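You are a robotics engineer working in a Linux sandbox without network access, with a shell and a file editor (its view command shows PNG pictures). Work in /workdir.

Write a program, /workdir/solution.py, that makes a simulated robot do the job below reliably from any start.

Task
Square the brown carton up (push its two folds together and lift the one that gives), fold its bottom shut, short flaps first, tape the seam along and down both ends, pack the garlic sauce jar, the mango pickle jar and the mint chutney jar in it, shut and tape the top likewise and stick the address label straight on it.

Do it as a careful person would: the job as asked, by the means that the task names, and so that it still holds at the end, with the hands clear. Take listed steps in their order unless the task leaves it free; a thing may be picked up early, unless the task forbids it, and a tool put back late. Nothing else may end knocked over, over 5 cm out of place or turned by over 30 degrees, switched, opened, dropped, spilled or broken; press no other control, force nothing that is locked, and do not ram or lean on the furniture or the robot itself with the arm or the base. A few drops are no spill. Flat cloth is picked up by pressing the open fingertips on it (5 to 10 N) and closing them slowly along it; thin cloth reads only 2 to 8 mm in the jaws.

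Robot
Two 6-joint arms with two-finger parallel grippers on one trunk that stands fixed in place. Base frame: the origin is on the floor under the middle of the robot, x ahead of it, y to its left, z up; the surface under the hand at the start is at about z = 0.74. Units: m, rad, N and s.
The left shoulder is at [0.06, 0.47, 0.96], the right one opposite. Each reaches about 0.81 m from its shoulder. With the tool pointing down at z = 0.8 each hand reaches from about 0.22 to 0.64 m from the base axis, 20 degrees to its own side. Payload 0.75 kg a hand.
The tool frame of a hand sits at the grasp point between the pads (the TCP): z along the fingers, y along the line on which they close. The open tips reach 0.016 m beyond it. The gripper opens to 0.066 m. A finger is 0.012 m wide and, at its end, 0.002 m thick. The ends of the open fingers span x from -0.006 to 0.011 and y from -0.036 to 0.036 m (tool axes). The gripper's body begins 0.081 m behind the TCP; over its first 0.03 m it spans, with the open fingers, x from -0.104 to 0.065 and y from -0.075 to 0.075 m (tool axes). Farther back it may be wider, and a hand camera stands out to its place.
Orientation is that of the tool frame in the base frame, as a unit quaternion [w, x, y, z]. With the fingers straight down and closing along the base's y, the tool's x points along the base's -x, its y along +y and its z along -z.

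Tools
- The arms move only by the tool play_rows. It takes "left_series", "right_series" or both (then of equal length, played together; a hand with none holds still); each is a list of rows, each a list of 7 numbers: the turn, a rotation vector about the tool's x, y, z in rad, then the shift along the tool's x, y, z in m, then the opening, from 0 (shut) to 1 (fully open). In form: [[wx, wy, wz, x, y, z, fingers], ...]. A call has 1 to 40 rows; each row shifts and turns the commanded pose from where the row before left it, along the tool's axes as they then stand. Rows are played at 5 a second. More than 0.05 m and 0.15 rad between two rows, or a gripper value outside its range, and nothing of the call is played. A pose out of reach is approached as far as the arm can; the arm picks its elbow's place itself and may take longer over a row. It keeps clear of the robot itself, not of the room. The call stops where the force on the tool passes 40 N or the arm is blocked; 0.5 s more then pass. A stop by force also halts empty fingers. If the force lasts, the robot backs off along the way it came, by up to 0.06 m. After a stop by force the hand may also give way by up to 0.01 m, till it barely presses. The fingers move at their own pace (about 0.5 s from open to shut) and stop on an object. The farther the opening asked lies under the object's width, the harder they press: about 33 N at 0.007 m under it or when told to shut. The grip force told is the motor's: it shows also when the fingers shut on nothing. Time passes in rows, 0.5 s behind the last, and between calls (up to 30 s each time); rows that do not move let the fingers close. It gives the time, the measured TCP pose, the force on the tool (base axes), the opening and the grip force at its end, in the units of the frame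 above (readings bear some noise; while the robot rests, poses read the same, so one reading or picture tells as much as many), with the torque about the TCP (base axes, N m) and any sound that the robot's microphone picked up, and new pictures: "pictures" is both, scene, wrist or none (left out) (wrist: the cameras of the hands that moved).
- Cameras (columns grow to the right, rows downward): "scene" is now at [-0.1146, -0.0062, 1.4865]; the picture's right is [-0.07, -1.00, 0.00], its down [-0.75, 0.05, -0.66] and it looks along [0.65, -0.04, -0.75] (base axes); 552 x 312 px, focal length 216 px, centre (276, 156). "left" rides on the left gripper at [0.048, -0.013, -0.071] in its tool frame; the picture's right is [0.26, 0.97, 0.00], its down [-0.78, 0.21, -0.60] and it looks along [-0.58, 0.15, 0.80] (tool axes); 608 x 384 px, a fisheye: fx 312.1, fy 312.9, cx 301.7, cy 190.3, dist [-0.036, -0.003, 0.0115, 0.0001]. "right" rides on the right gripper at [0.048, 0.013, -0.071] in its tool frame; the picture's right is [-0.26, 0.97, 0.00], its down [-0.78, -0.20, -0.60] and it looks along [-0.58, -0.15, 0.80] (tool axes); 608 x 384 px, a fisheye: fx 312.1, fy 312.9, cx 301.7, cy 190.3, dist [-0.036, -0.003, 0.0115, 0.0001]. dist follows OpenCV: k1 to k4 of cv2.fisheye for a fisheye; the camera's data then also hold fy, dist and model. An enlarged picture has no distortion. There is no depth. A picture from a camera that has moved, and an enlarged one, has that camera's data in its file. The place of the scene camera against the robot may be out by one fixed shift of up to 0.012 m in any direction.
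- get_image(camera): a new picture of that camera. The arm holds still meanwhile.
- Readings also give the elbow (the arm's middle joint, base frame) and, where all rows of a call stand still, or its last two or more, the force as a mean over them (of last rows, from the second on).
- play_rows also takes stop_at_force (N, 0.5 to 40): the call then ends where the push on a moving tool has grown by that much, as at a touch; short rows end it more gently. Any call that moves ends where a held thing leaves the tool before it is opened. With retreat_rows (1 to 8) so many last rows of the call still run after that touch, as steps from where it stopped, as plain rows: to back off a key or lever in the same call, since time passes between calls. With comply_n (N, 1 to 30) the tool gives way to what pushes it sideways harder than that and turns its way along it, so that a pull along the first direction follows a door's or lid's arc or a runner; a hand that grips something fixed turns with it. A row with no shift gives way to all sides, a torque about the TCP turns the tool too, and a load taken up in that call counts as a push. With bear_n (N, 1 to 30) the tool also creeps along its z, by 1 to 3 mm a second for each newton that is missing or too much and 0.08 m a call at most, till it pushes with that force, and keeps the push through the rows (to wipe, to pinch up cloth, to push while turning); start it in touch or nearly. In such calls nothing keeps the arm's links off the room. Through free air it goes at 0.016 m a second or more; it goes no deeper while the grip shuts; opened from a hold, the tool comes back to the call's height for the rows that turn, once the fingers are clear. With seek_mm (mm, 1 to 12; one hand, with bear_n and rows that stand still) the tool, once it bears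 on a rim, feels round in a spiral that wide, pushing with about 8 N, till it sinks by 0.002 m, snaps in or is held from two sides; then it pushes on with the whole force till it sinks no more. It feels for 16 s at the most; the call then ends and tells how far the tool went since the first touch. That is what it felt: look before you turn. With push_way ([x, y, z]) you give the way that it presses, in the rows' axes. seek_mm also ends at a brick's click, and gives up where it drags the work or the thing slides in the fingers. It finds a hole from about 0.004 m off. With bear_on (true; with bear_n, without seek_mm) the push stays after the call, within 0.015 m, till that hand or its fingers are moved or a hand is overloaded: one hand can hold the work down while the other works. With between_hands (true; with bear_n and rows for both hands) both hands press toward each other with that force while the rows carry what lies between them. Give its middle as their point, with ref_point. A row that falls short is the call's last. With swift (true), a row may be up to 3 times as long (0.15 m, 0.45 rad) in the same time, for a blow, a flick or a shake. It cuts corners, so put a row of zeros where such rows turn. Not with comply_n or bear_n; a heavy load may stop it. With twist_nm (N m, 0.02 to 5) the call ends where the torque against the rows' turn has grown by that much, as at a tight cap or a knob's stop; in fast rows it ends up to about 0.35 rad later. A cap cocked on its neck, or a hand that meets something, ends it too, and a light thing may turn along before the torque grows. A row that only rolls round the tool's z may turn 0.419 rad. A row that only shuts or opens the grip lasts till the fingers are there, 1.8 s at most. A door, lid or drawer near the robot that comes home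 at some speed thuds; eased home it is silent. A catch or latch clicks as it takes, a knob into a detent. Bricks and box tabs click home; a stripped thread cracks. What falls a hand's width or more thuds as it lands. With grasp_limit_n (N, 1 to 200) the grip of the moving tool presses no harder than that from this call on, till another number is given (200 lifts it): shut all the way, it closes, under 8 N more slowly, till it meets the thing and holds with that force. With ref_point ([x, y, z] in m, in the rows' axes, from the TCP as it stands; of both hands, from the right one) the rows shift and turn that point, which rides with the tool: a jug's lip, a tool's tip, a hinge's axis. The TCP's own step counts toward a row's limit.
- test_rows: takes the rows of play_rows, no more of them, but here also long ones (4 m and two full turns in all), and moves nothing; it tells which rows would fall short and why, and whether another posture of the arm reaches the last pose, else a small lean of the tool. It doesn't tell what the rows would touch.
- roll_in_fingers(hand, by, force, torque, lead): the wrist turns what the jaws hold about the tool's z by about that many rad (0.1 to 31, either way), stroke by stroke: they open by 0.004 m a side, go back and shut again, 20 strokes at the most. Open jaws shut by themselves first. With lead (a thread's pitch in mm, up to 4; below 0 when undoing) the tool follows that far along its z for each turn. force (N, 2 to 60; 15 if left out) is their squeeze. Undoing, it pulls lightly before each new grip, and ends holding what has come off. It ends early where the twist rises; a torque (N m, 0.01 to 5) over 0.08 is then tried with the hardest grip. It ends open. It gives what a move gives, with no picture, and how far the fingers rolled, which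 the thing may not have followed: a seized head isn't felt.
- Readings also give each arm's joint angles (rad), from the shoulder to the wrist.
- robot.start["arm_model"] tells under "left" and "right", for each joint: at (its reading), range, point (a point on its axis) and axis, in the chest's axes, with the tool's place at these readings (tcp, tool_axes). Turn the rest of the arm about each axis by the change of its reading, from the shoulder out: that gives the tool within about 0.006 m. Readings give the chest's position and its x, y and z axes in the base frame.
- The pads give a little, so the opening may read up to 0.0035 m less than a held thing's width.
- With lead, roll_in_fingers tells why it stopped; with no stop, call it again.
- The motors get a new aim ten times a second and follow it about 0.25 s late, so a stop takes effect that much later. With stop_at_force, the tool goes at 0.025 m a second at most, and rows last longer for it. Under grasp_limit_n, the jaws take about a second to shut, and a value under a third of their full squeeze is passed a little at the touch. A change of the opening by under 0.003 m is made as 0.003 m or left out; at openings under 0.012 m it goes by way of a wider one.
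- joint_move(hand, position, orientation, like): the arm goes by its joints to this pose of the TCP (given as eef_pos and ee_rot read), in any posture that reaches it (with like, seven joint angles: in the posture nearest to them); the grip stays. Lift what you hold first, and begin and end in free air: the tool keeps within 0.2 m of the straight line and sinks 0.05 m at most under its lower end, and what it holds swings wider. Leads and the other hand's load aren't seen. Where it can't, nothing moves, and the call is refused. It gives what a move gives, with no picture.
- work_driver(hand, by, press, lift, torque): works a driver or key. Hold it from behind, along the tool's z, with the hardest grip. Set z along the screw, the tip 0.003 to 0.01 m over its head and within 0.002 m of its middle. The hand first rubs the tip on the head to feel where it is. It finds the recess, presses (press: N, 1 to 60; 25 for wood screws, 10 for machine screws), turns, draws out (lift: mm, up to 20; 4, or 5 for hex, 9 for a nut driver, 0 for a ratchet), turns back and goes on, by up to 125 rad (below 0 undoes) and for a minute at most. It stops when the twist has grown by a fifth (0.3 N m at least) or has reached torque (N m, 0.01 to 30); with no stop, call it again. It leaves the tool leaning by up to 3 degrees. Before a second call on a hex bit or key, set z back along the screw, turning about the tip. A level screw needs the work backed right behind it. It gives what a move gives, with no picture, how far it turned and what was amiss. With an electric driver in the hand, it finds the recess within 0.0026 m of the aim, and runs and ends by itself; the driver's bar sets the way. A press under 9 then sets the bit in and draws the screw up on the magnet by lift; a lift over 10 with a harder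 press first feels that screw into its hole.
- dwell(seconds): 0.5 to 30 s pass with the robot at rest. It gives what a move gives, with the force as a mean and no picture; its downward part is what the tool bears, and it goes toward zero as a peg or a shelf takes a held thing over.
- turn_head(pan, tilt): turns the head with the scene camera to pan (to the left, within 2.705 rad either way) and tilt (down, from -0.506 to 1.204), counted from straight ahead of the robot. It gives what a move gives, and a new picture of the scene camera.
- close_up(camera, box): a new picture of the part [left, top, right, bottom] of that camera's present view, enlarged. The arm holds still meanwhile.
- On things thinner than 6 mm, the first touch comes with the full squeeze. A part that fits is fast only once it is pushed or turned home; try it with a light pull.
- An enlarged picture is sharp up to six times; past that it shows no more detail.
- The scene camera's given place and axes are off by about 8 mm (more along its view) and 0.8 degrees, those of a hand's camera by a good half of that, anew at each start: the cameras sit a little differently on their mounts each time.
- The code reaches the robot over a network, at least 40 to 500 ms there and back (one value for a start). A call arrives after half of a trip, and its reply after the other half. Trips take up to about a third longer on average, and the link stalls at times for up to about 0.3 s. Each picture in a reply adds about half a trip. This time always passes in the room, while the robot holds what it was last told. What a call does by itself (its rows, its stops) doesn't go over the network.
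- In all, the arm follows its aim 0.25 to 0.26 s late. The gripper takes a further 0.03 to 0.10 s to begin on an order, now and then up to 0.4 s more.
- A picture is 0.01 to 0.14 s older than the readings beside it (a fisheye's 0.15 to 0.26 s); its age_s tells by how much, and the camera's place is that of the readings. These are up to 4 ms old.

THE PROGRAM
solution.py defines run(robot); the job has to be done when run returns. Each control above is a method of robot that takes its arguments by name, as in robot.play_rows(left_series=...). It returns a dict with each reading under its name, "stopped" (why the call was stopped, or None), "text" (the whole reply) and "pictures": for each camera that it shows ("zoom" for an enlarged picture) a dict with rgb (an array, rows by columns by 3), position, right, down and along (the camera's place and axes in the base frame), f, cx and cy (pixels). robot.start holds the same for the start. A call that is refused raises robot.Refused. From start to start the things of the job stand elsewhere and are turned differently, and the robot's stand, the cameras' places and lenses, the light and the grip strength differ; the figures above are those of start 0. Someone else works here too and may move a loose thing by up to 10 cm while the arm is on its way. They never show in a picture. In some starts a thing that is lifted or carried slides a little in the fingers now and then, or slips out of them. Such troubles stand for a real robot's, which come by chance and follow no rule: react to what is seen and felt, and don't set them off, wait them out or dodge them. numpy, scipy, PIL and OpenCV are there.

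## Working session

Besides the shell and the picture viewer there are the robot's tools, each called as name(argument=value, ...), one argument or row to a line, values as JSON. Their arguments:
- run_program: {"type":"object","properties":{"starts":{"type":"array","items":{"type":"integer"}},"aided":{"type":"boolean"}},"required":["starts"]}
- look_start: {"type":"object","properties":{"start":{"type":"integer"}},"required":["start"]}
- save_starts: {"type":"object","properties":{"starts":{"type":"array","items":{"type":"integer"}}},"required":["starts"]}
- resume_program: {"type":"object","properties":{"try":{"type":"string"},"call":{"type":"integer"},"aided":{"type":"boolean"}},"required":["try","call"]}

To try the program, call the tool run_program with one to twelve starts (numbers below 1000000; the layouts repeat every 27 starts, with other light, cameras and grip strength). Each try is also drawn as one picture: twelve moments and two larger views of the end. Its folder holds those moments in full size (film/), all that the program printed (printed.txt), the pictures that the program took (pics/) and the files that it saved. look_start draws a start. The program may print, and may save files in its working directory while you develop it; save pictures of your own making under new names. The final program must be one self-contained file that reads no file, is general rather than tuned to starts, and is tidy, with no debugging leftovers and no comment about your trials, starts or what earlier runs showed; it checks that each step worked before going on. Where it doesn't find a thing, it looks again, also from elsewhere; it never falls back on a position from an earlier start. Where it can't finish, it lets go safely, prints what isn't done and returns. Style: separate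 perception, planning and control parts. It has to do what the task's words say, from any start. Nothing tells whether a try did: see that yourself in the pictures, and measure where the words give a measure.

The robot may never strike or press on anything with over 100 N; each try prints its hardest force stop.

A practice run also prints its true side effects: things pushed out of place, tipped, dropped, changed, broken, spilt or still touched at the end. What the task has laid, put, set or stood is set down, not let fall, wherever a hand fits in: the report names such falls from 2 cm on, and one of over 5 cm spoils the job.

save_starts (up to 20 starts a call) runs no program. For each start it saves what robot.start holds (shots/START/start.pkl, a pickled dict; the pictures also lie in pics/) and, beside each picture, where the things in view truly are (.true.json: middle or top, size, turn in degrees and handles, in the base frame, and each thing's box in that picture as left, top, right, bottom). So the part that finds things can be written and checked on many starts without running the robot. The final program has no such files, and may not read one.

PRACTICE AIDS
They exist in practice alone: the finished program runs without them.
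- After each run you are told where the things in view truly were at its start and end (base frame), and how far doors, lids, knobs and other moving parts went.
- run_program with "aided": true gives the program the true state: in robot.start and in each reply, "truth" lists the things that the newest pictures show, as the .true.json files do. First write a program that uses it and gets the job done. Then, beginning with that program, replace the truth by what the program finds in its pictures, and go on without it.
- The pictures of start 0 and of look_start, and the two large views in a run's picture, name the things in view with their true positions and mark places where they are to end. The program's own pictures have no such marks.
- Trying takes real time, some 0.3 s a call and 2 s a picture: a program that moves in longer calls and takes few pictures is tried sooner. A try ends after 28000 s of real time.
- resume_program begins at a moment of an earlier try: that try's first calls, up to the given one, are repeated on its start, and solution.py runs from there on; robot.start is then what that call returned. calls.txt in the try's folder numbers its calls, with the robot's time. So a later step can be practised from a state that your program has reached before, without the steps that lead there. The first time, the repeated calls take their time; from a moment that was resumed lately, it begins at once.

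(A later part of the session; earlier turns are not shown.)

```bash
cd /workdir; cat src/f_table.py; grep -n "def match_carton" -A48 src/e_see.py
```

```text
from e_see import *

# ======================================================================
# Perception: the cameras and the table
# ======================================================================

class Eyes:
    """Takes pictures, and gives them as views from where the cameras truly are."""

    def __init__(self, robot, arms):
        self.robot, self.arms = robot, arms
        self.calibration = self.lens = self.tint = None

    def open(self):
        """Turn the head to the table, and learn its colour in each camera."""
        start = self.robot.start
        mounts = {h: np.linalg.inv(read_pose(start, h)) @ camera_pose(start["pictures"][h]) for h in HANDS}
        pictures = {"scene": self.arms.take(self.robot.turn_head(pan=-0.1, tilt=0.9))["pictures"]["scene"]}
        self.calibration = Calibration(mounts, camera_pose(pictures["scene"]))
        pictures.update({h: self._picture(h) for h in HANDS})
        self.lens = {name: View(picture, None, 0.0) for name, picture in pictures.items()}
        pictures["scene"] = self._picture("scene", *WHOLE_TABLE)
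        self.tint = {name: table_tint([picture]) for name, picture in pictures.items()}

    def joints(self, name):
        return None if name == "scene" else self.arms.read_joints(name)

    def place(self, name):
        return self.calibration.camera(name, self.joints(name))

    def _picture(self, name, point=None, half=None):
        if point is None or name != "scene":
            return self.arms.take(self.robot.get_image(camera=name))["pictures"][name]
        lens, T = self.lens[name], self.place(name)
        size = np.array(lens.rgb.shape[1::-1])
        reach = np.minimum(half * lens.f[0] / np.linalg.norm(point - T[:3, 3]) * size / size[0], size / 2)
        centre = np.clip(lens.project(point, T), reach, size - reach)
        box = np.clip(np.r_[centre - reach, centre + reach], 0, np.r_[size, size])
        return self.arms.take(self.robot.close_up(camera=name, box=box.tolist()))["pictures"]["zoom"]

    def look(self, name, point=None, half=None):
        """A view through a camera; through the scene camera, of this much to either side of a point."""
        picture = self._picture(name, point, half)
        given = self.calibration.given_scene if name == "scene" else camera_pose(picture)
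        return View(picture, self.place(name) @ np.linalg.inv(given) @ camera_pose(picture), self.tint[name])


WHOLE_TABLE = (np.array([0.48, -0.08, 0.76]), 0.85)
BOARD_SIZE, LABEL_HEIGHT = np.array([0.23, 0.11, 0.009]), 0.075
UNSEEN = [standing([0.7, 0], 0, [1.0, 2.4, 0.11]), standing([0.9, -0.1], 0, [0.6, 0.9, 0.28])]
CLUTTER = [standing([0.7, 0.8], 0, [0.5, 0.7, 0.04]), standing([0.7, -1.0], 0, [1.0, 0.7, 0.05]), standing([1.0, 0], 0, [0.44, 2.4, 0.14])]


class Table:
    """Where the things on the table were last seen."""

    def __init__(self, eyes):
        self.eyes = eyes
        self.edge = self.carton = self.gun = self.label = self.board = self.leaflet = None
        self.jars, self.packed = {}, []
        self.perhaps = []

    # ---- as obstacles

    def jar_posts(self, but=()):
        return [jar_post(foot) for name, foot in self.jars.items() if name not in (*but, *self.eyes.arms.held())]

    def blocks(self, but=()):
        """Blocks round all things but the carton, those named and those in the hands."""
        blocks = CLUTTER + self.jar_posts(but)
        if "board" not in but:
            blocks.append(standing(self.board[:3, 3], yaw_of(self.board[:3, 0]), BOARD_SIZE))
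        blocks.append(Block(self.leaflet @ pose([0.0965, 0, 0.121], rot(Y, 30)), [0.046, 0.42, 0.306]))
        middle, length, height = (0.033, 0.118, LABEL_HEIGHT - 0.004) if "label" in but else (0.021, 0.142, LABEL_HEIGHT)
        blocks.append(standing(apply(self.label, middle * X), yaw_of(self.label[:3, 0]), [length, 0.12, height]))
        if "tape gun" not in (*but, *self.eyes.arms.held()):
            blocks += gun_blocks(self.gun)
        return blocks

    def all_blocks(self, but=()):
        return UNSEEN if self.carton is None else self.blocks(but) + [self.carton.block()]

    # ---- finding things

    def locate(self, look, T, within, turn):
        """The pose of a thing that was within this distance and turn of T. If it is not seen there, look wider, and from the hands."""
        for camera, reach in (("scene", within), ("scene", within + 0.15), ("left", within + 0.15), ("right", within + 0.15)):
            U = look.find(self.eyes.look(camera, T[:3, 3], max(1.9 * (look.size + reach), 0.2)), T, reach, turn)
            if U is not None and camera == "scene" and reach > 0.05:
                closer = look.find(self.eyes.look(camera, U[:3, 3], max(1.6 * look.size, 0.2)), U, 0.03, 7)
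                U = U if closer is None else closer
            if U is not None:
                return U
        raise Trouble(f"the {look.name} is not to be seen")

    def survey(self):
        """Find everything, knowing only which part of the table each thing is kept on."""
        view = self.eyes.look("scene", *WHOLE_TABLE)
        self.edge = find_edge(view)

        def anywhere(look, middle, within, turn):
            T = pose(middle, np.eye(3))
            U = look.find(view, T, within, turn)
            return self.locate(look, T, within, turn) if U is None else self.locate(look, U, 0.03, 7)

        self.leaflet = anywhere(LEAFLET_LOOK, [0.7, -0.1, TABLE], 0.25, 35)
        self.gun = anywhere(GUN_LOOK, [0.47, -0.44, GUN_HEIGHT], 0.22, 56)
        self.label = anywhere(LABEL_LOOK, [0.54, 0.23, TABLE + LABEL_HEIGHT], 0.22, 56)
        self.jars = {name: anywhere(look, [0.38, 0.24, TABLE + BOARD_SIZE[2]], 0.25, 0)[:3, 3] for name, look in JAR_LOOKS.items()}
        feet = np.array(list(self.jars.values()))
        row = np.linalg.svd(feet - feet.mean(axis=0))[2][0]
        self.board = pose([*feet.mean(axis=0)[:2], TABLE], rot(Z, yaw_of(row)))
        self.carton = lying_flat([0.45, -0.1], -90)
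        self.find_carton(0.3, 60, sure=0.3)

    def ground(self, point):
        """The spot under a point where a jar would stand."""
        on_board = (np.abs(apply(np.linalg.inv(self.board), point)[:2]) < BOARD_SIZE[:2] / 2).all()
        return np.array([point[0], point[1], TABLE + BOARD_SIZE[2] * on_board])

    def find_jar(self, name, hand=None):
        """Find a jar again, through a hand's camera if that sees it. Gives how far it was from where it was thought to be."""
        old = self.jars[name]
        foot = find_lid(self.eyes.look(hand), old) if hand else None
        if foot is None:
            foot = self.locate(JAR_LOOKS[name], pose(old, np.eye(3)), 0.03, 0)[:3, 3]
            if self.ground(foot)[2] != old[2]:
                foot = self.locate(JAR_LOOKS[name], pose(self.ground(foot), np.eye(3)), 0.03, 0)[:3, 3]
        self.jars[name] = foot
        return float(np.linalg.norm(self.jars[name] - old))

    def note_jar(self, name, foot):
        """Note where a jar has been stood, on the table or in the carton."""
        self.jars[name] = foot
        if (np.abs(apply(np.linalg.inv(self.carton.K), foot)) < HALF).all():
            self.packed.append(name)
            del self.jars[name]

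    def jar_stands(self, foot, hand):
        """Whether a hand's camera sees a jar stand on this spot."""
        return find_lid(self.eyes.look(hand), foot) is not None

    def spots(self):
        """Spots between the arms where a jar can stand, on the table or on the board."""
        grid = np.array([self.ground([x, y, 0]) for x in np.arange(self.edge + 0.045, 0.5, 0.02) for y in np.arange(-0.1, 0.13, 0.02)])
        beyond = (np.abs(apply(np.linalg.inv(self.board), grid)[:, :2]) - BOARD_SIZE[:2] / 2).max(axis=1)
        return grid[np.abs(beyond) > JAR_RADIUS + 0.008]

    def find_gun(self, hand=None):
        old = self.gun
        U = GUN_LOOK.find(self.eyes.look(hand), old, 0.04, 7) if hand else None
        self.gun = self.locate(GUN_LOOK, old, 0.03, 35) if U is None else U
        return float(np.linalg.norm(apply(self.gun, GUN_GRIP[:3, 3]) - apply(old, GUN_GRIP[:3, 3])))

    def label_at(self, place, within=0.03, turn=7):
        """The label's pose if the scene camera sees it near this place, or None."""
        return LABEL_LOOK.find(self.eyes.look("scene", place[:3, 3], 0.2), place, within, turn)

    def find_label(self, hand):
        """Find the label again. The hand's camera sees it edge on, and can only tell that it is still there."""
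        old, seen = self.label, self.label_at(self.label)
        if seen is not None or LABEL_LOOK.find(self.eyes.look(hand), old, 0.04, 7) is None:
            self.label = self.locate(LABEL_LOOK, old, 0.03, 35) if seen is None else seen
        return float(np.linalg.norm(apply(self.label, LABEL_PINCH) - apply(old, LABEL_PINCH)))

    def expect(self, carton, *others):
        """Note how the carton is going to be, and how else it may turn out."""
        self.carton, self.perhaps = carton, others

    def find_carton(self, within=0.05, turn=28, sure=0.72):
        """Find the carton again, within this distance and turn of a state that it is expected in, till so much of its outline matches."""
        states, matches = [self.carton, *self.perhaps], [(None, 0.0)]
        for camera, reach, swing in (("scene", within, turn), ("scene", within + 0.15, 90), ("left", 0.2, 90), ("right", 0.2, 90)):
            view = self.view_of_carton(None, camera, 1.8 * max(reach - 0.05, 0))
            found = [search_carton(view, state, reach, np.linspace(-swing, swing, 2 * (swing // 7) + 1)) for state in states]
            found = [c for c, score in sorted(found, key=lambda f: -f[1])[:3] if score > 0.4]
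            if found and camera == "scene" and reach > 0.05:
                view = self.view_of_carton(found[0])
            matches += [match_carton(view, c) for c in found]
            carton, share = max(matches, key=lambda match: match[1])
            if share > (sure if (camera, reach) == ("scene", within) else 0.7 * sure):
                return self.expect(carton)
        raise Trouble("the carton is not to be seen as it should be")

    def find_all(self):
        for name in self.jars:
            self.find_jar(name)
        self.find_gun()
        self.find_carton()

    def view_of_carton(self, carton=None, camera="scene", more=0.0):
        carton = carton or self.carton
        return self.eyes.look(camera, carton.middle(), 1.35 * np.linalg.norm(carton.block().half) + more)

    def carton_is_still(self):
        """Whether what the hands leave to be seen of the carton is where it was."""
        carton, share = fit_carton(self.view_of_carton(), self.carton, 0.008)
        return share > 0.25 and alike(carton.K, self.carton.K)

    def find_grip(self, grip):
        """How the gun lies in the right hand, which took it with this grip."""
        hand = self.eyes.arms.pose("right")
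        seen, share = fit_grip(self.eyes.look("scene", (hand @ np.linalg.inv(grip))[:3, 3], 0.3), hand, grip)
        if share < 0.25:
            raise Trouble("the tape gun does not lie in the hand as it should")
        return seen

    def seam_is_taped(self):
        """Whether the lid is more orange all along its seam than beside it."""
        view, lid = self.view_of_carton(), Lid(self.carton)

        def orange(ys):
            points = np.array([[[x, y, CARD / 2] for y in np.r_[ys, -ys]] for x in np.linspace(0.097, -0.097, 11)])
            return np.median(view.sample(view.tint[..., 1], view.project(apply(lid.T, points))), axis=1)

        on_tape = np.linspace(0.007, 0.017, 5)
        return bool((orange(on_tape) - orange(on_tape + 0.028) > 0.3).all())

    def confirm_label(self, place):
        """See that the label lies straight at this place on the carton."""
        seen = self.label_at(place, 0.04, 21)
        if seen is None or not alike(seen, pose(seen[:3, 3], place[:3, :3]), 1.4):
            raise Trouble("the label is not seen to lie straight on the carton")
424:def match_carton(view, carton):
425-    """The carton that matches a view, with its upper flaps if it stands, and the share of its outline that is found."""
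426-    carton, share = fit_carton(view, carton)
427-    if carton.stands():
428-        return fit_carton(view, carton if carton.taped() else find_flaps(view, carton), 0.008)
429-    return fit_carton(view, carton.but(square=FLAT).rested(), 0.008) if carton.square < 8 else (carton, share)
430-
431-
432-# ======================================================================
433-# Perception: calibration
434-# ======================================================================
435-
436-POSE_SPREAD = np.array([0.02, 0.02, 0.02, 0.05, 0.05, 0.05])
437-ARM_SPREAD = np.array([0.017, 0.017, 0.017, 0.05, 0.05, 0.05, 0.004, 0.004, 0.004, 0.006, 0.006, 0.006])
438-SCENE_SPREAD = np.array([0.009, 0.009, 0.009, 0.011, 0.011, 0.011])
439-
440-
441-def locate_camera(view, carton, off):
442-    """The camera's pose from the carton's outline, and the matrix that weighs errors in it; None if the outline is not found."""
443-    (poses, halves), T = carton.panels(), view.T
444-    card = view.brown[(silhouette(view, carton.corners(), np.eye(4)) > 0) & (view.brown > 0.4)]
445-    mask = view.brown / np.percentile(np.r_[card, 1.0], 30)
446-    fit = Fit([Sight(view, Boxes(halves), mask)], lambda x: (poses, nudged(T, x * POSE_SPREAD)), 6, np.geomspace(off, 3.5, 7))
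447-    if fit.share < 0.4 or fit.matched < 40:
448-        return None
449-    doubt = np.linalg.inv(fit.normal) * np.outer(POSE_SPREAD, POSE_SPREAD) + np.diag([2e-4] * 3 + [5e-4] * 3) ** 2
450-    return view.T, np.linalg.cholesky(np.linalg.inv(doubt)).T
451-
452-
453-class Calibration:
454-    """The joints' zero errors, the cameras' true places and the flat carton's, from views of that carton."""
455-
456-    def __init__(self, mounts, scene, carton=None):
457-        self.given_mounts, self.given_scene, self.seen_carton = mounts, scene, carton
458-        self.looks, self.x = [], np.zeros(33)
459-
460-    def zero(self, hand, x=None):
461-        return self._arm(hand, self.x if x is None else x)[:6]
462-
463-    def mount(self, hand, x=None):
464-        errors = self._arm(hand, self.x if x is None else x)
465-        return self.given_mounts[hand] @ pose(errors[6:9], rot_exp(errors[9:]))
466-
467-    @staticmethod
468-    def _arm(hand, x):
469-        return x[9:].reshape(2, 12)[HANDS.index(hand)] * ARM_SPREAD
470-
471-    def camera(self, name, joints=None, x=None):
472-        x = self.x if x is None else x
```

```bash
cd /workdir; cat rp.py; cat tmp/q5.py; cat tmp/sq.py; cat wrap.py; cat tmp/h4.py; cat tmp/h6.py; ls runs | tail -30
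```

```text
"""Offline access to recorded runs."""
import sys,os,glob,pickle
sys.path.insert(0,'/workdir')
import wrap
from wrap import *
G.save=False
def folder(r,n):return '/workdir/runs/%03d_start%d'%(r,n)
@functools.cache
def numbers(d):
    R=records(d);return dict(zip([k for k in R if not isinstance(R[k][2],str) and R[k][2]['pictures']][::-1],sorted({int(f.split('_')[0]) for f in os.listdir(d+'/pics')})[::-1]))
@functools.cache
def records(d):
    out={}
    with open(d+'/replies.pkl','rb') as f:
        while True:
            try:n,name,kw,r=pickle.load(f)
            except EOFError:return out
            out[n]=(name,kw,r)
def with_rgb(d,n,r):
    if isinstance(r,str):return r
    return {**r,'pictures':{k:{**v,'rgb':cv2.imread('%s/pics/%03d_%s.png'%(d,numbers(d)[n],k))[...,::-1].copy()} for k,v in r['pictures'].items()}}
class Replay:
    """Gives the recorded pictures in order; a motion gives the last reading before the next picture."""
    class Refused(Exception):pass
    def __init__(s,d,n=0):s.d=d;s.R=records(d);s.n=n;s.start=with_rgb(d,0,s.R[0][2]) if n==0 else {}
    def __getattr__(s,name):
        def call(**kw):
            seen=('get_image','close_up','turn_head')
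            nxt=min([k for k in s.R if k>s.n and s.R[k][0] in seen],default=None)
            if nxt is None:raise Stop
            if name in seen:
                while s.R[nxt][0]!=name or s.R[nxt][1].get('camera')!=kw.get('camera'):nxt=min(k for k in s.R if k>nxt)
                s.n=nxt;G.robot.n=nxt;return with_rgb(s.d,nxt,s.R[nxt][2])
            k=max(k for k in s.R if k<nxt and not isinstance(s.R[k][2],str) and 'left_eef_pos' in s.R[k][2])
            return {**s.R[k][2],'stopped':None,'text':''}
        return call
def state(d,n,out=None):
    G.out=out or sys.stdout;G.robot=Proxy(Replay(d,n),n)
    if n==0:G.job=Job(G.robot)
    else:G.job,G.step,G.robot.n,G.robot.truth=Un(open('%s/st/%d.pkl'%(d,n),'rb')).load()
    return G.job
def view_at(job,d,n,R=None):
    """The view of call n under the job's calibration."""
    R=R or records(d);r=with_rgb(d,n,R[n][2]);name=R[n][1].get('camera','scene');p=list(r['pictures'].values())[0];e=job.eyes
    k=max(k for k in R if k<=n and not isinstance(R[k][2],str) and 'left_eef_pos' in R[k][2]);job.arms.reading=R[k][2]
    given=e.calibration.given_scene if name=='scene' else camera_pose(p)
    return View(p,e.place(name)@np.linalg.inv(given)@camera_pose(p),e.tint[name])
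def show(ims,cols,name='/workdir/tmp/m.png',scale=1):
    ims=[np.dstack([np.uint8(np.clip(i,0,1)*255)]*3) if i.ndim==2 else i for i in ims];ims=[cv2.resize(i,None,fx=scale,fy=scale,interpolation=cv2.INTER_AREA) for i in ims]
    H=max(i.shape[0] for i in ims);W=max(i.shape[1] for i in ims);ims=[np.pad(i,((0,H-i.shape[0]),(0,W-i.shape[1]),(0,0))) for i in ims];ims+=[ims[0]*0]*(-len(ims)%cols)
    cv2.imwrite(name,np.vstack([np.hstack(ims[i:i+cols]) for i in range(0,len(ims),cols)])[...,::-1])
def draw(v,c,col=(0,255,255)):
    poses,halves=c.panels();B=Boxes(halves,0.004);W,px,_=B.edges(v,poses);d=W-v.T[:3,3];n=np.linalg.norm(d,axis=1);im=v.rgb.copy()
    for x,y in px[first_hit(v.T[:3,3],d/n[:,None],poses,halves)>n-0.001].round().astype(int):
        if 0<=x<im.shape[1] and 0<=y<im.shape[0]:im[y,x]=col
    return im
def explain(hand,poses,opening,blocks,work=None,load=None):
    for path in joint_paths(hand,poses) or [None]:
        if path is None:print('  no path');continue
        r=[]
        for i,q in enumerate(path):
            b=arm_balls(hand,q,opening,load);r.append([ease(hand,q)/.25,room_gap(b,blocks)/.03,own_gap(hand,b)/.03,(0.01+room_gap(b[FINGERS:FINGERS+len(HAND_BALLS)],[TABLE_TOP]+(work[i] if work else [])))/.03])
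        r=np.array(r);print('  ease/room/own/work',r.min(0).round(2),r.argmin(0),'of',len(r),path[0].round(1),path[-1].round(1))
import sys;sys.path.insert(0,"/workdir")
from rp import *
import re
out=[]
for d in sorted(glob.glob('/workdir/runs/098_start*')):
    if not os.path.exists(d+'/log.txt'):continue
    L=open(d+'/log.txt').read().split('\n');R=records(d)
    for i,l in enumerate(L):
        if 'touch_folds slack' in l:
            n=int(l.split()[0]);nxt=next((x for x in L[i+1:] if 'find_carton' in x),None)
            if not nxt:continue
            m=int(nxt.split()[0]);rs=[R[c][2] for c in range(n,m) if R[c][0]=='play_rows' and not isinstance(R[c][2],str)][:-3]
            if not rs:continue
            g=re.search(r'\((-?\d+) (-?\d+) (\d+)\) y(-?[\d.]+)',L[i-2] if 'find_carton' in L[i-2] else L[i-1])
            out.append((int(d.split('start')[1])%27,d[-13:],L[i-1].split('start')[-1],g[0] if g else '','q2 %.2f F %.0f R q2 %.2f F %.0f'%(min(r['left_joint angles'][3] for r in rs),max(np.linalg.norm(r['left_wrist_force']) for r in rs),min(r['right_joint angles'][3] for r in rs),max(np.linalg.norm(r['right_wrist_force']) for r in rs)),re.search(r'sq\d+',nxt)[0],'STOP' if any(r['stopped'] for r in rs) else ''))
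for o in sorted(out):print(*o)
import sys;sys.path.insert(0,'/workdir')
from dry import *
for n in map(int,sys.argv[1:]):
    os.makedirs(f'/workdir/tmp/dry{n}',exist_ok=True);os.chdir(f'/workdir/tmp/dry{n}');G.out=open('log.txt','w');G.n=n;G.step=0;G.order=-1;G.depth=0
    t0=time.time();G.robot=Proxy(Fake(n),0);job=G.job=Job(G.robot);job.look_round();g0=job.table.gun
    try:
        job.bring(SQUARING);c=job.table.carton;l,r=plan_squaring(c,job.table.blocks())
        print(n,mm(c.middle()),round(c.yaw()),'%.2f %.2f q2 %.2f %.2f'%(l.merit,r.merit,min(q[2] for q in l.path),min(q[2] for q in r.path)),'shift',l.note.shift,'gun' if g0 is not job.table.gun else '','%.0fs'%(time.time()-t0),flush=True)
    except Trouble as e:print(n,e)
"""Development wrapper round build/sol.py: logs, saves states (st/CALL.pkl), resumes (cfg.json), records replies for replay."""
import sys,json,pickle,time,os,traceback,functools
sys.path.insert(0,os.environ.get('SOL','/workdir/build'))
import sol
from sol import *
np.set_printoptions(precision=4,suppress=True,linewidth=190)
class G:robot=None;job=None;step=0;depth=0;out=None;save=True
def log(*a):
    r=G.robot;line='%4d %5.0f '%(r.n,r.t)+'  '*G.depth+' '.join(map(str,a))
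    if G.out is None:G.out=open('log.txt','a')
    G.out.write(line+'\n');G.out.flush()
class Proxy:
    def __init__(s,robot,n=0):
        s.r=robot;s.start=robot.start;s.Refused=robot.Refused;s.n=n;s.t=0;s.truth={};s.now=[];s.note(robot.start);s.rec=None
        if G.save:s.rec=open('replies.pkl','wb');s.record('start',{},robot.start)
    def record(s,name,kw,r):
        if s.rec:pickle.dump((s.n,name,kw,r if isinstance(r,str) else {**r,'pictures':{k:{a:b for a,b in v.items() if a!='rgb'} for k,v in (r.get('pictures') or {}).items()}}),s.rec);s.rec.flush()
    def note(s,r):
        s.t=r.get('time_s',s.t)
        if r.get('truth'):s.now=r['truth'];s.truth.update({t['name']:t for t in s.now})
    def __getattr__(s,name):
        def call(**kw):
            if s.t>getattr(G,'limit',1e9):raise Stop
            s.n+=1
            try:r=getattr(s.r,name)(**kw)
            except s.Refused as e:log('REFUSED',name,str(e)[:200]);s.record(name,kw,str(e));raise
            s.note(r);s.record(name,kw,r)
            if r.get('stopped'):log('STOPPED',r['stopped'][:200])
            h=[x for x in re.findall(r'heard: (.*)',r.get('text','')) if x!='rip']
            if h:log('heard',*h)
            return r
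        return call
class Pk(pickle.Pickler):
    def persistent_id(s,o):
        if isinstance(o,Proxy):return 'robot'
        if isinstance(o,np.ndarray) and o.size>50000:return ('a',o.shape)
class Gone:pass
class Un(pickle.Unpickler):
    def find_class(s,m,n):
        try:return super().find_class(m,n)
        except AttributeError:return Gone
    def persistent_load(s,p):return G.robot if p=='robot' else np.zeros(p[1],np.uint8)
def save():
    if G.save:
        os.makedirs('st',exist_ok=True)
        with open('st/%d.pkl'%G.robot.n,'wb') as f:Pk(f).dump((G.job,G.step,G.robot.n,G.robot.truth))
def true_carton(truth):
    L={t['name'][13:]:t for t in truth if t['name'].startswith('brown carton') and 'inside' not in t['name']}
    sq=[t['now'] if n!='back wall' else 180-t['now'] for n,t in L.items() if n in('left wall','right wall','back wall')]
    if not sq:return None
    th=np.radians(sq[0]);e=np.array([np.cos(th),-np.sin(th),0])*0.07
    mid={'':np.array([0,0.0018,0])-e,'front':np.array([0,0.0018,0])-e,'back':e-[0,0.0018,0],'left':np.array([-0.1068,0,0]),'right':np.array([0.1068,0,0])}
    M=[];P=[]
    for n,t in L.items():
        w=n.split()
        if not w or w[1]=='wall':M.append(mid[w[0] if w else '']);P.append(t['centre'])
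        else:M.append(mid[w[0]]+Z*0.0505*(1 if w[1]=='top' else -1));P.append(t['pivot'])
    M=np.array(M);P=np.array(P);U,S,V=np.linalg.svd((P-P.mean(0)).T@(M-M.mean(0)));R=U@np.diag([1,1,np.linalg.det(U@V)])@V
    return pose(P.mean(0)-R@M.mean(0),R),sq[0],{''.join(w[0] for w in n.split()[:2]):round(t['now']) for n,t in L.items() if 'flap' in n and abs(t['now'])>1}
def mm(v):return '('+' '.join('%.0f'%(x*1e3) for x in v)+')'
def desc(c):return '%s y%.1f sq%.0f %s up%s lo%s'%(mm(c.middle()),c.yaw(),c.square,'stands' if c.stands() else 'lies',[int(round(a)) for a in c.upper],[int(round(a)) for a in c.lower])
def truth_line():
    t=true_carton(G.robot.now)
    return '' if t is None else '| TRUE %s y%.1f z%s sq%.0f %s'%(mm(t[0][:3,3]),yaw_of(t[0][:3,0]),t[0][:3,2].round(2),t[1],' '.join('%s%d'%kv for kv in sorted(t[2].items())))
def thing(name):
    t=[t for t in G.robot.now if t['name']==name]
    return '| TRUE %s y%.1f tilt%g'%(mm(t[0]['centre']),t[0]['yaw'],t[0]['tilt']) if t else ''
def short(a):
    if isinstance(a,Way):return '%s:%s:%.2f'%(a.hand[0],re.sub(r'np\.\w+|\s','',str(a.note))[:40] if not isinstance(a.note,(np.ndarray,Tube)) else '',a.merit)
    if isinstance(a,Carton):return desc(a)
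    if isinstance(a,Station):return [k for k,v in vars(sol).items() if v is a][0]
    if isinstance(a,np.ndarray):return mm(a[:3,3]) if a.shape==(4,4) else mm(a) if a.shape==(3,) else '.'
    if isinstance(a,(list,tuple)):return '['+' '.join(short(x) for x in a[:4])+']'
    if isinstance(a,(float,np.floating)):return '%.4g'%a
    return str(a) if isinstance(a,(str,int,bool,np.bool_,type(None))) else '.'
def watch(cls,name,after=None,enter=False,saves=False):
    if not hasattr(cls,name):return
    f=getattr(cls,name)
    @functools.wraps(f)
    def g(s,*a,**k):
        if enter:log('>',name,*map(short,a));G.depth+=1
        t0=time.process_time()
        try:r=f(s,*a,**k)
        finally:G.depth-=enter
        dt=time.process_time()-t0
        if after:
            x=after(s,r,*a,**k)
            if x is not None:log(name,x,'[%.0fs]'%dt if dt>3 else '')
        if saves:save()
        return r
    setattr(cls,name,g)
for n in 'bring carry fold_shorts hook_longs fold_longs take_jar stand_jar take_gun lay_gun peel_label recover give_up start move_gun_aside withdraw'.split():watch(Job,n,enter=True)
watch(Table,'find_carton',lambda s,r,*a,**k:desc(s.carton)+' '+truth_line(),saves=True)
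watch(Table,'carton_is_still',lambda s,r:None if r else 'NO '+truth_line())
watch(Table,'find_jar',lambda s,r,name,hand=None:'%s %s %s moved %.1f %s'%(name,hand,mm(s.jars[name]),r*1e3,thing(name)))
watch(Table,'find_gun',lambda s,r,hand=None:'%s %s y%.1f moved %.1f %s'%(hand,mm(s.gun[:3,3]),yaw_of(s.gun[:3,0]),r*1e3,thing('red tape gun')))
watch(Table,'find_label',lambda s,r,hand=None:'%s %s y%.1f moved %.1f %s'%(hand,mm(s.label[:3,3]),yaw_of(s.label[:3,0]),r*1e3,thing('address label')))
watch(Table,'confirm_label',lambda s,r,place:'%s y%.1f %s'%(mm(place[:3,3]),yaw_of(place[:3,0]),thing('address label')))
watch(Station,'place',lambda s,r,*a:short(r))
watch(Calibration,'add',lambda s,r,name,*a:None if r else name+' not found')
watch(Job,'look_round',lambda s,r:'zero L%s R%s looks %d'%(*(np.degrees(s.arms.arm[h].zero).round(1) for h in HANDS),len(s.eyes.calibration.looks)))
watch(Job,'touch_folds',lambda s,r,tube,sq:'slack %s right z %.1f miss %.1f'%(mm(tube.slack),(s.arms.spot('right',tube.TIPS['right'])[2]-TABLE)*1e3,s.arms.miss('right')[2]*1e3))
watch(Job,'lift_fold',lambda s,r,*a:'%s below %.4f'%(r,s.below_fold))
def beta(r):return np.degrees(np.arctan2(r[0,2],-r[2,2]))
def true_grip(arms,near):
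    T=arms.pose('right');TG=true_gun(G.robot.now,T@np.linalg.inv(near));return None if TG is None else np.linalg.inv(TG)@T
def gdesc(g):return 'none' if g is None else '%s beta %.1f roller-in-hand %s'%(mm(g[:3,3]),beta(g),mm(apply(np.linalg.inv(g),ROLLER)))
def roller_line(ro):
    G.robot.now=ro.arms.reading.get('truth',[]);TG=true_gun(G.robot.now,ro.arms.pose('right')@np.linalg.inv(ro.grip));tc=true_carton(G.robot.now)
    s='felt (%.0f 0 %.0f) gap %.4f'%(ro.deeper*1e3,ro.aside*1e3,ro.arms.gap('right'))
    if TG is None or tc is None:return s
    R=tc[0][:3,:3]*np.sign(np.diag(tc[0][:3,:3].T@ro.lid.T[:3,:3]));p=R.T@(apply(TG,ROLLER)-tc[0][:3,3])-HALF[2]*Z
    return s+' TRUE roller %s axis %s carton %s y%.1f'%(mm(p),(R.T@TG[:3,2]).round(2),mm(tc[0][:3,3]),yaw_of(R[:,0]))
watch(Table,'find_grip',lambda s,r,g:gdesc(r)+' | TRUE '+gdesc(true_grip(s.eyes.arms,r)))
watch(Roller,'push',lambda s,r,key,feel,times=1,shift=(0,0):'roll (%.0f %.0f) x%g rips %d %s %s n%d'%(key[0]*1e3,key[1]*1e3,times,r,roller_line(s),mm(shift),s.arms.heard.count('rip')))
watch(Job,'lay_strip',lambda s,r:r,enter=True)
watch(Table,'seam_is_taped',lambda s,r:'find_tape %s'%r)
watch(Table,'jar_stands',lambda s,r,foot,hand:"%s %s %s"%(r,mm(foot),min((thing(n) for n in LIDS if thing(n)),key=lambda t:np.abs(np.array(re.findall(r"-?\d+",t)[:2],float)-foot[:2]*1e3).sum(),default="")))
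watch(Arms,'grasp',lambda s,r,hand,name,*a,**k:'%s %s gap %.4f miss %s'%(hand,name,s.gap(hand),mm(s.miss(hand))))
watch(Arms,'settle',lambda s,r,hand,*a,**k:None if r or (np.linalg.norm(s.miss(hand))<0.003 and 'along' not in k) else '%s FAILED miss %s'%(hand,mm(s.miss(hand))))
class Stop(BaseException):pass
_attempt=Job.attempt
def attempt(s,name,step,*a,**k):
    i=G.order=getattr(G,'order',-1)+1
    if i<G.step:return True
    if i>=G.until:raise Stop
    G.step=i;log('==',name);save();ok=_attempt(s,name,step,*a,**k);G.times.append('%d:%.0f'%(i,G.robot.t));return ok
Job.attempt=attempt
def _print(*a):
    log('PRINT',*a);print('[%d]'%G.robot.n,*[str(x)[:110] for x in a]);G.most=getattr(G,'most',99)-1
    if G.most<0:raise Stop
sol.print=_print
def run(robot,cfg=None):
    cfg=cfg or json.load(open('/workdir/cfg.json'));G.until=cfg.get('until',99);G.times=[];G.robot=Proxy(robot);print(time.strftime('%H:%M:%S'),end=' ')
    p=robot.start.get('pictures',{}).get('zoom')
    G.most=cfg.get('troubles',5);G.limit=cfg.get('limit',1500)
    if 'resumes' in cfg:
        for c in cfg['resumes']:
            d,n=c['at'];d='/workdir/runs/'+d
            with open(d+'/replies.pkl','rb') as f:
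                while True:
                    rec=pickle.load(f)
                    if rec[0]==n:break
            if abs(float([l for l in open(d+'/calls.txt') if l.split()[0]==str(n)][0].split()[1])-robot.start['time_s'])<0.06 and (p is None or np.allclose(np.r_[rec[3]['pictures']['zoom']['along'],rec[3]['pictures']['zoom']['f']],np.r_[p['along'],p['f']])):cfg={**c,'resume':'%s/st/%d.pkl'%(d,n)};G.until=cfg.get('until',99);break
        else:raise SystemError('no state')
    if cfg.get('hook'):exec(open(cfg['hook']).read(),globals())
    try:
        if cfg.get('resume'):
            G.job,G.step,G.robot.n,G.robot.truth=Un(open(cfg['resume'],'rb')).load();G.step=cfg.get('step',G.step)
            if cfg.get('first'):exec(cfg['first'],{**globals(),'job':G.job})
        else:G.job=Job(G.robot)
        G.job.run()
    except Stop:
        log('stop')
        if G.order==G.until:G.step=G.until;save()
    except Exception:log('CRASH',traceback.format_exc());print('CRASH',traceback.format_exc()[-400:])
    print('steps',*G.times,'cpu %.0f'%time.process_time(),time.strftime('%H:%M:%S'))

def step_log(cls,name,line):
    """log a line after each call of an Arms method"""
    watch(cls,name,lambda s,r,*a,**k:line(s))
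def lidline(arms):
    Ti=np.linalg.inv(Lid(G.job.table.carton).T);G.robot.now=arms.reading.get('truth',[])
    return ' '.join('%s e%s F%s g%.0f'%(h[0],mm(Ti[:3,:3]@arms.miss(h)),np.round(arms.reading[h+'_wrist_force']).astype(int),arms.gap(h)*1e3) for h in HANDS)+re.sub(r'z\[.*?\]','',truth_line())
def true_gun(truth,near):
    """The gun's true pose, from its truth record and a pose near it."""
    t=[t for t in truth if t['name']=='red tape gun']
    if not t:return None
    t=t[0];box=CORNERS*np.array(t['size'])/2
    from scipy.optimize import least_squares
    def at(x):return pose(x[:3],near[:3,:3]@rot_exp(x[3:]))
    def res(x):
        T=at(x);z=apply(T,box)[:,2]
        return np.r_[(x[:3]-t['centre'])/3e-4,(apply(T,[-0.0935,-0.0172,0])-t['handles'][0])/3e-4,(np.array([z.min(),z.max()])-t['foot_top_z'])/3e-4,(np.degrees(np.arccos(min(T[2,2],1)))-t['tilt'])/.3,((yaw_of(T[:3,0])-t['yaw']+180)%360-180)*np.hypot(*T[:2,0])/.3]
    s=least_squares(res,np.r_[t['centre'],0,0,0]);return at(s.x)
watch(Arms,'swing',lambda s,r,**k:None if max(np.abs(s.joints(h)-s.arm[h].aim).max() for h in HANDS)<0.25 else 'POSTURE OFF %s'%[(s.joints(h)-s.arm[h].aim).round(2) for h in HANDS])
watch(Arms,'_pass_straight_wrist',lambda s,r,*a:'hop')
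def line(arms):
    Ti=np.linalg.inv(Lid(G.job.table.carton).T);G.robot.now=arms.reading.get('truth',[]);t=true_carton(G.robot.now)
    return ' '.join('%s%s g%.0f'%(h[0],mm(Ti[:3,:3]@arms.miss(h)),arms.gap(h)*1e3) for h in HANDS)+(' | %s y%.1f z%s sq%.0f %s'%(mm(Ti[:3,:3]@(t[0][:3,3]-G.job.table.carton.middle())),yaw_of(t[0][:3,0]),t[0][:3,2].round(2),t[1],' '.join('%s%d'%kv for kv in sorted(t[2].items()))) if t else '')
def traced(name):
    f=getattr(Job,name)
    def g(s,*a,**k):
        G.lid=getattr(G,'lid',0)+1
        try:return f(s,*a,**k)
        finally:G.lid-=1
    setattr(Job,name,g)
for n in ('hook_longs','fold_longs'):traced(n)
watch(Arms,'trace',lambda s,r,*a,**k:line(s) if getattr(G,'lid',0) else None)
exec(open('/workdir/tmp/h4.py').read())
_lower=Arms.lower
G.pressed=set()
def lower(s,hand,T):
    key=s.arm[hand].holds=='tape gun'
    if key not in G.pressed and int(abs(G.robot.start['right_wrist_force'][0])*10+abs(G.robot.start['left_torque'][0])*100+abs(G.robot.start['left_torque'][1])*100+.5)%3==2:
        G.pressed.add(key);T=shifted(T,-0.018*Z);log('FORCED lower')
    _lower(s,hand,T);log('lowered',hand,s.arm[hand].holds,'off',mm(s.pose(hand)[:3,3]-T[:3,3]),'F',np.round(s.reading[hand+'_wrist_force']))
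Arms.lower=lower
_re=Arms.realign
def realign(s,hand):
    m={h:s.miss(h) for h in HANDS};n=G.robot.n;_re(s,hand)
    if G.robot.n!=n:log('REALIGN',hand,*[h[0]+mm(m[h])+'->'+mm(s.miss(h)) for h in HANDS])
Arms.realign=realign
096_start1097
096_start1098
096_start1101
096_start1103
096_start1105
096_start1106
097_start1103
097_start1105
097_start1106
097_start1107
097_start1109
097_start1111
097_start1115
097_start1119
097_start1123
097_start1127
097_start1129
097_start1131
098_start1106
098_start1108
098_start1109
098_start1112
098_start1121
098_start1125
098_start1128
098_start1130
098_start1136
098_start1138
098_start1146
098_start1156
```

```bash
cd /workdir; for s in 1109 1136 1156; do echo == $s; grep -n -i "squar\|trouble\|stop\|LIFT\|TOUCH" runs/098_start$s/log.txt | cut -c1-220 | head -50; done
```

```text
== 1109
5:  81   164 == squaring the carton up
6:  81   164 > bring SQUARING
12:  93   201 STOPPED stopped in row 4 (left hand): the force on the tool passed its limit at 40 N (the readings are from after the stop); the commanded pose is now the measured one
13:  95   203 PRINT Trouble in squaring the carton up: stopped in row 4 (left hand): the force on the tool passed its limit at 40 N (the readings are from after the stop)
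21: 107   213 > bring SQUARING
23: 116   232 touch_folds slack (-4 0 -5) right z 8.0 miss 0.0 
24: 125   243 lift_fold (26, 0.046) below 0.0010 
25: 126   245 STOPPED stopped in row 5 (left hand): the force on the tool passed its limit at 40 N (the readings are from after the stop); the commanded pose is now the measured one
26: 128   247 PRINT Trouble in squaring the carton up: stopped in row 5 (left hand): the force on the tool passed its limit at 40 N (the readings are from after the stop)
34: 140   257 > bring SQUARING
40: 158   300 touch_folds slack (-6 0 -4) right z 7.9 miss 0.0 
41: 164   307 lift_fold None below 0.0020 
44: 173   318 > bring SQUARING
50: 190   358 touch_folds slack (-4 0 -5) right z 7.5 miss 0.6 
51: 197   367 lift_fold None below 0.0030 
54: 206   377 > bring SQUARING
60: 223   417 touch_folds slack (-3 0 -6) right z 6.1 miss 0.6 
61: 230   426 lift_fold None below 0.0040 
64: 239   436 > bring SQUARING
70: 257   478 touch_folds slack (-3 -0 -7) right z 4.7 miss 0.1 
71: 261   483 lift_fold None below 0.0040 
74: 270   493 > bring SQUARING
81: 288   534 touch_folds slack (-4 0 -7) right z 5.8 miss 1.2 
82: 293   540 lift_fold None below 0.0040 
85: 302   551 PRINT Trouble in squaring the carton up: the hands find no way round the carton
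92: 312   551 PRINT Trouble in squaring the carton up: the hands find no way round the carton
99: 319   551 PRINT Trouble in squaring the carton up: the hands find no way round the carton
106: 326   551 PRINT Trouble in squaring the carton up: the hands find no way round the carton
113: 334   551 PRINT Trouble in squaring the carton up: the hands find no way round the carton
115: 334   551 PRINT Not done: squaring the carton up, folding the bottom shut, taping the bottom, turning the carton over, packing the jars, folding the top shut, taping the top, sticking the label on
== 1136
5:  79   144 == squaring the carton up
6:  79   144 > bring SQUARING
12:  96   180 touch_folds slack (-3 0 -3) right z 8.6 miss -0.2 
13: 105   189 lift_fold (26, 0.046) below 0.0010 
14: 106   191 STOPPED stopped in row 5 (left hand): the force on the tool passed its limit at 40 N (the readings are from after the stop); the commanded pose is now the measured one
15: 108   193 PRINT Trouble in squaring the carton up: stopped in row 5 (left hand): the force on the tool passed its limit at 40 N (the readings are from after the stop)
23: 120   201 PRINT Trouble in squaring the carton up: the hands find no way round the carton
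30: 127   201 PRINT Trouble in squaring the carton up: the hands find no way round the carton
37: 135   201 PRINT Trouble in squaring the carton up: the hands find no way round the carton
44: 142   201 PRINT Trouble in squaring the carton up: the hands find no way round the carton
51: 149   201 PRINT Trouble in squaring the carton up: the hands find no way round the carton
58: 156   201 PRINT Trouble in squaring the carton up: the hands find no way round the carton
60: 156   201 PRINT Not done: squaring the carton up, folding the bottom shut, taping the bottom, turning the carton over, packing the jars, folding the top shut, taping the top, sticking the label on
== 1156
5:  80   174 == squaring the carton up
6:  80   174 > bring SQUARING
12:  97   220 touch_folds slack (-5 0 -3) right z 8.4 miss -0.1 
13: 106   231 lift_fold (26, 0.046) below 0.0010 
14: 107   233 STOPPED stopped in row 5 (left hand): the force on the tool passed its limit at 40 N (the readings are from after the stop); the commanded pose is now the measured one
15: 109   235 PRINT Trouble in squaring the carton up: stopped in row 5 (left hand): the force on the tool passed its limit at 40 N (the readings are from after the stop)
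23: 123   245 > bring SQUARING
25: 133   269 touch_folds slack (-7 -0 -2) right z 9.6 miss 0.9 
26: 139   277 lift_fold None below 0.0020 
29: 148   288 > bring SQUARING
35: 165   331 touch_folds slack (-8 -0 -5) right z 7.9 miss 0.0 
36: 173   342 lift_fold None below 0.0030 
39: 182   352 > bring SQUARING
45: 199   395 touch_folds slack (-7 0 -4) right z 7.5 miss 0.8 
46: 206   404 lift_fold None below 0.0040 
49: 216   414 > bring SQUARING
55: 233   458 touch_folds slack (-7 -0 -7) right z 5.3 miss 0.0 
56: 240   467 lift_fold None below 0.0040 
59: 249   477 > bring SQUARING
65: 266   520 touch_folds slack (-3 0 -7) right z 6.5 miss 0.7 
66: 272   528 lift_fold None below 0.0040 
69: 281   538 > bring SQUARING
75: 298   580 touch_folds slack (-3 0 -6) right z 6.9 miss 1.2 
76: 306   591 lift_fold None below 0.0040 
79: 316   601 PRINT Trouble in squaring the carton up: the carton does not stay square
86: 324   601 > bring SQUARING
88: 334   628 touch_folds slack (-4 0 -6) right z 5.8 miss 0.2 
89: 340   635 lift_fold None below 0.0040 
92: 349   645 > bring SQUARING
98: 366   688 touch_folds slack (-4 0 -6) right z 7.1 miss 1.0 
99: 372   696 lift_fold None below 0.0040 
102: 381   706 > bring SQUARING
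108: 399   749 touch_folds slack (-2 0 -4) right z 7.9 miss 1.6 
109: 407   759 lift_fold None below 0.0040 
112: 417   770 > bring SQUARING
118: 435   814 touch_folds slack (-5 0 -5) right z 6.9 miss 1.2 
119: 443   825 lift_fold None below 0.0040 
122: 453   835 > bring SQUARING
128: 472   882 touch_folds slack (-4 0 -5) right z 7.0 miss 0.9 
129: 480   892 lift_fold None below 0.0040 
132: 489   903 > bring SQUARING
138: 511   951 touch_folds slack (-4 0 -5) right z 7.3 miss 2.5 
139: 519   961 lift_fold None below 0.0040 
142: 529   972 PRINT Trouble in squaring the carton up: the carton does not stay square
149: 538   972 > bring SQUARING
155: 557  1024 touch_folds slack (-4 0 -7) right z 5.8 miss 0.0 
156: 562  1030 lift_fold None below 0.0040 
159: 571  1040 > bring SQUARING
165: 590  1085 touch_folds slack (-4 0 -5) right z 6.6 miss 1.7 
166: 598  1095 lift_fold None below 0.0040 
```

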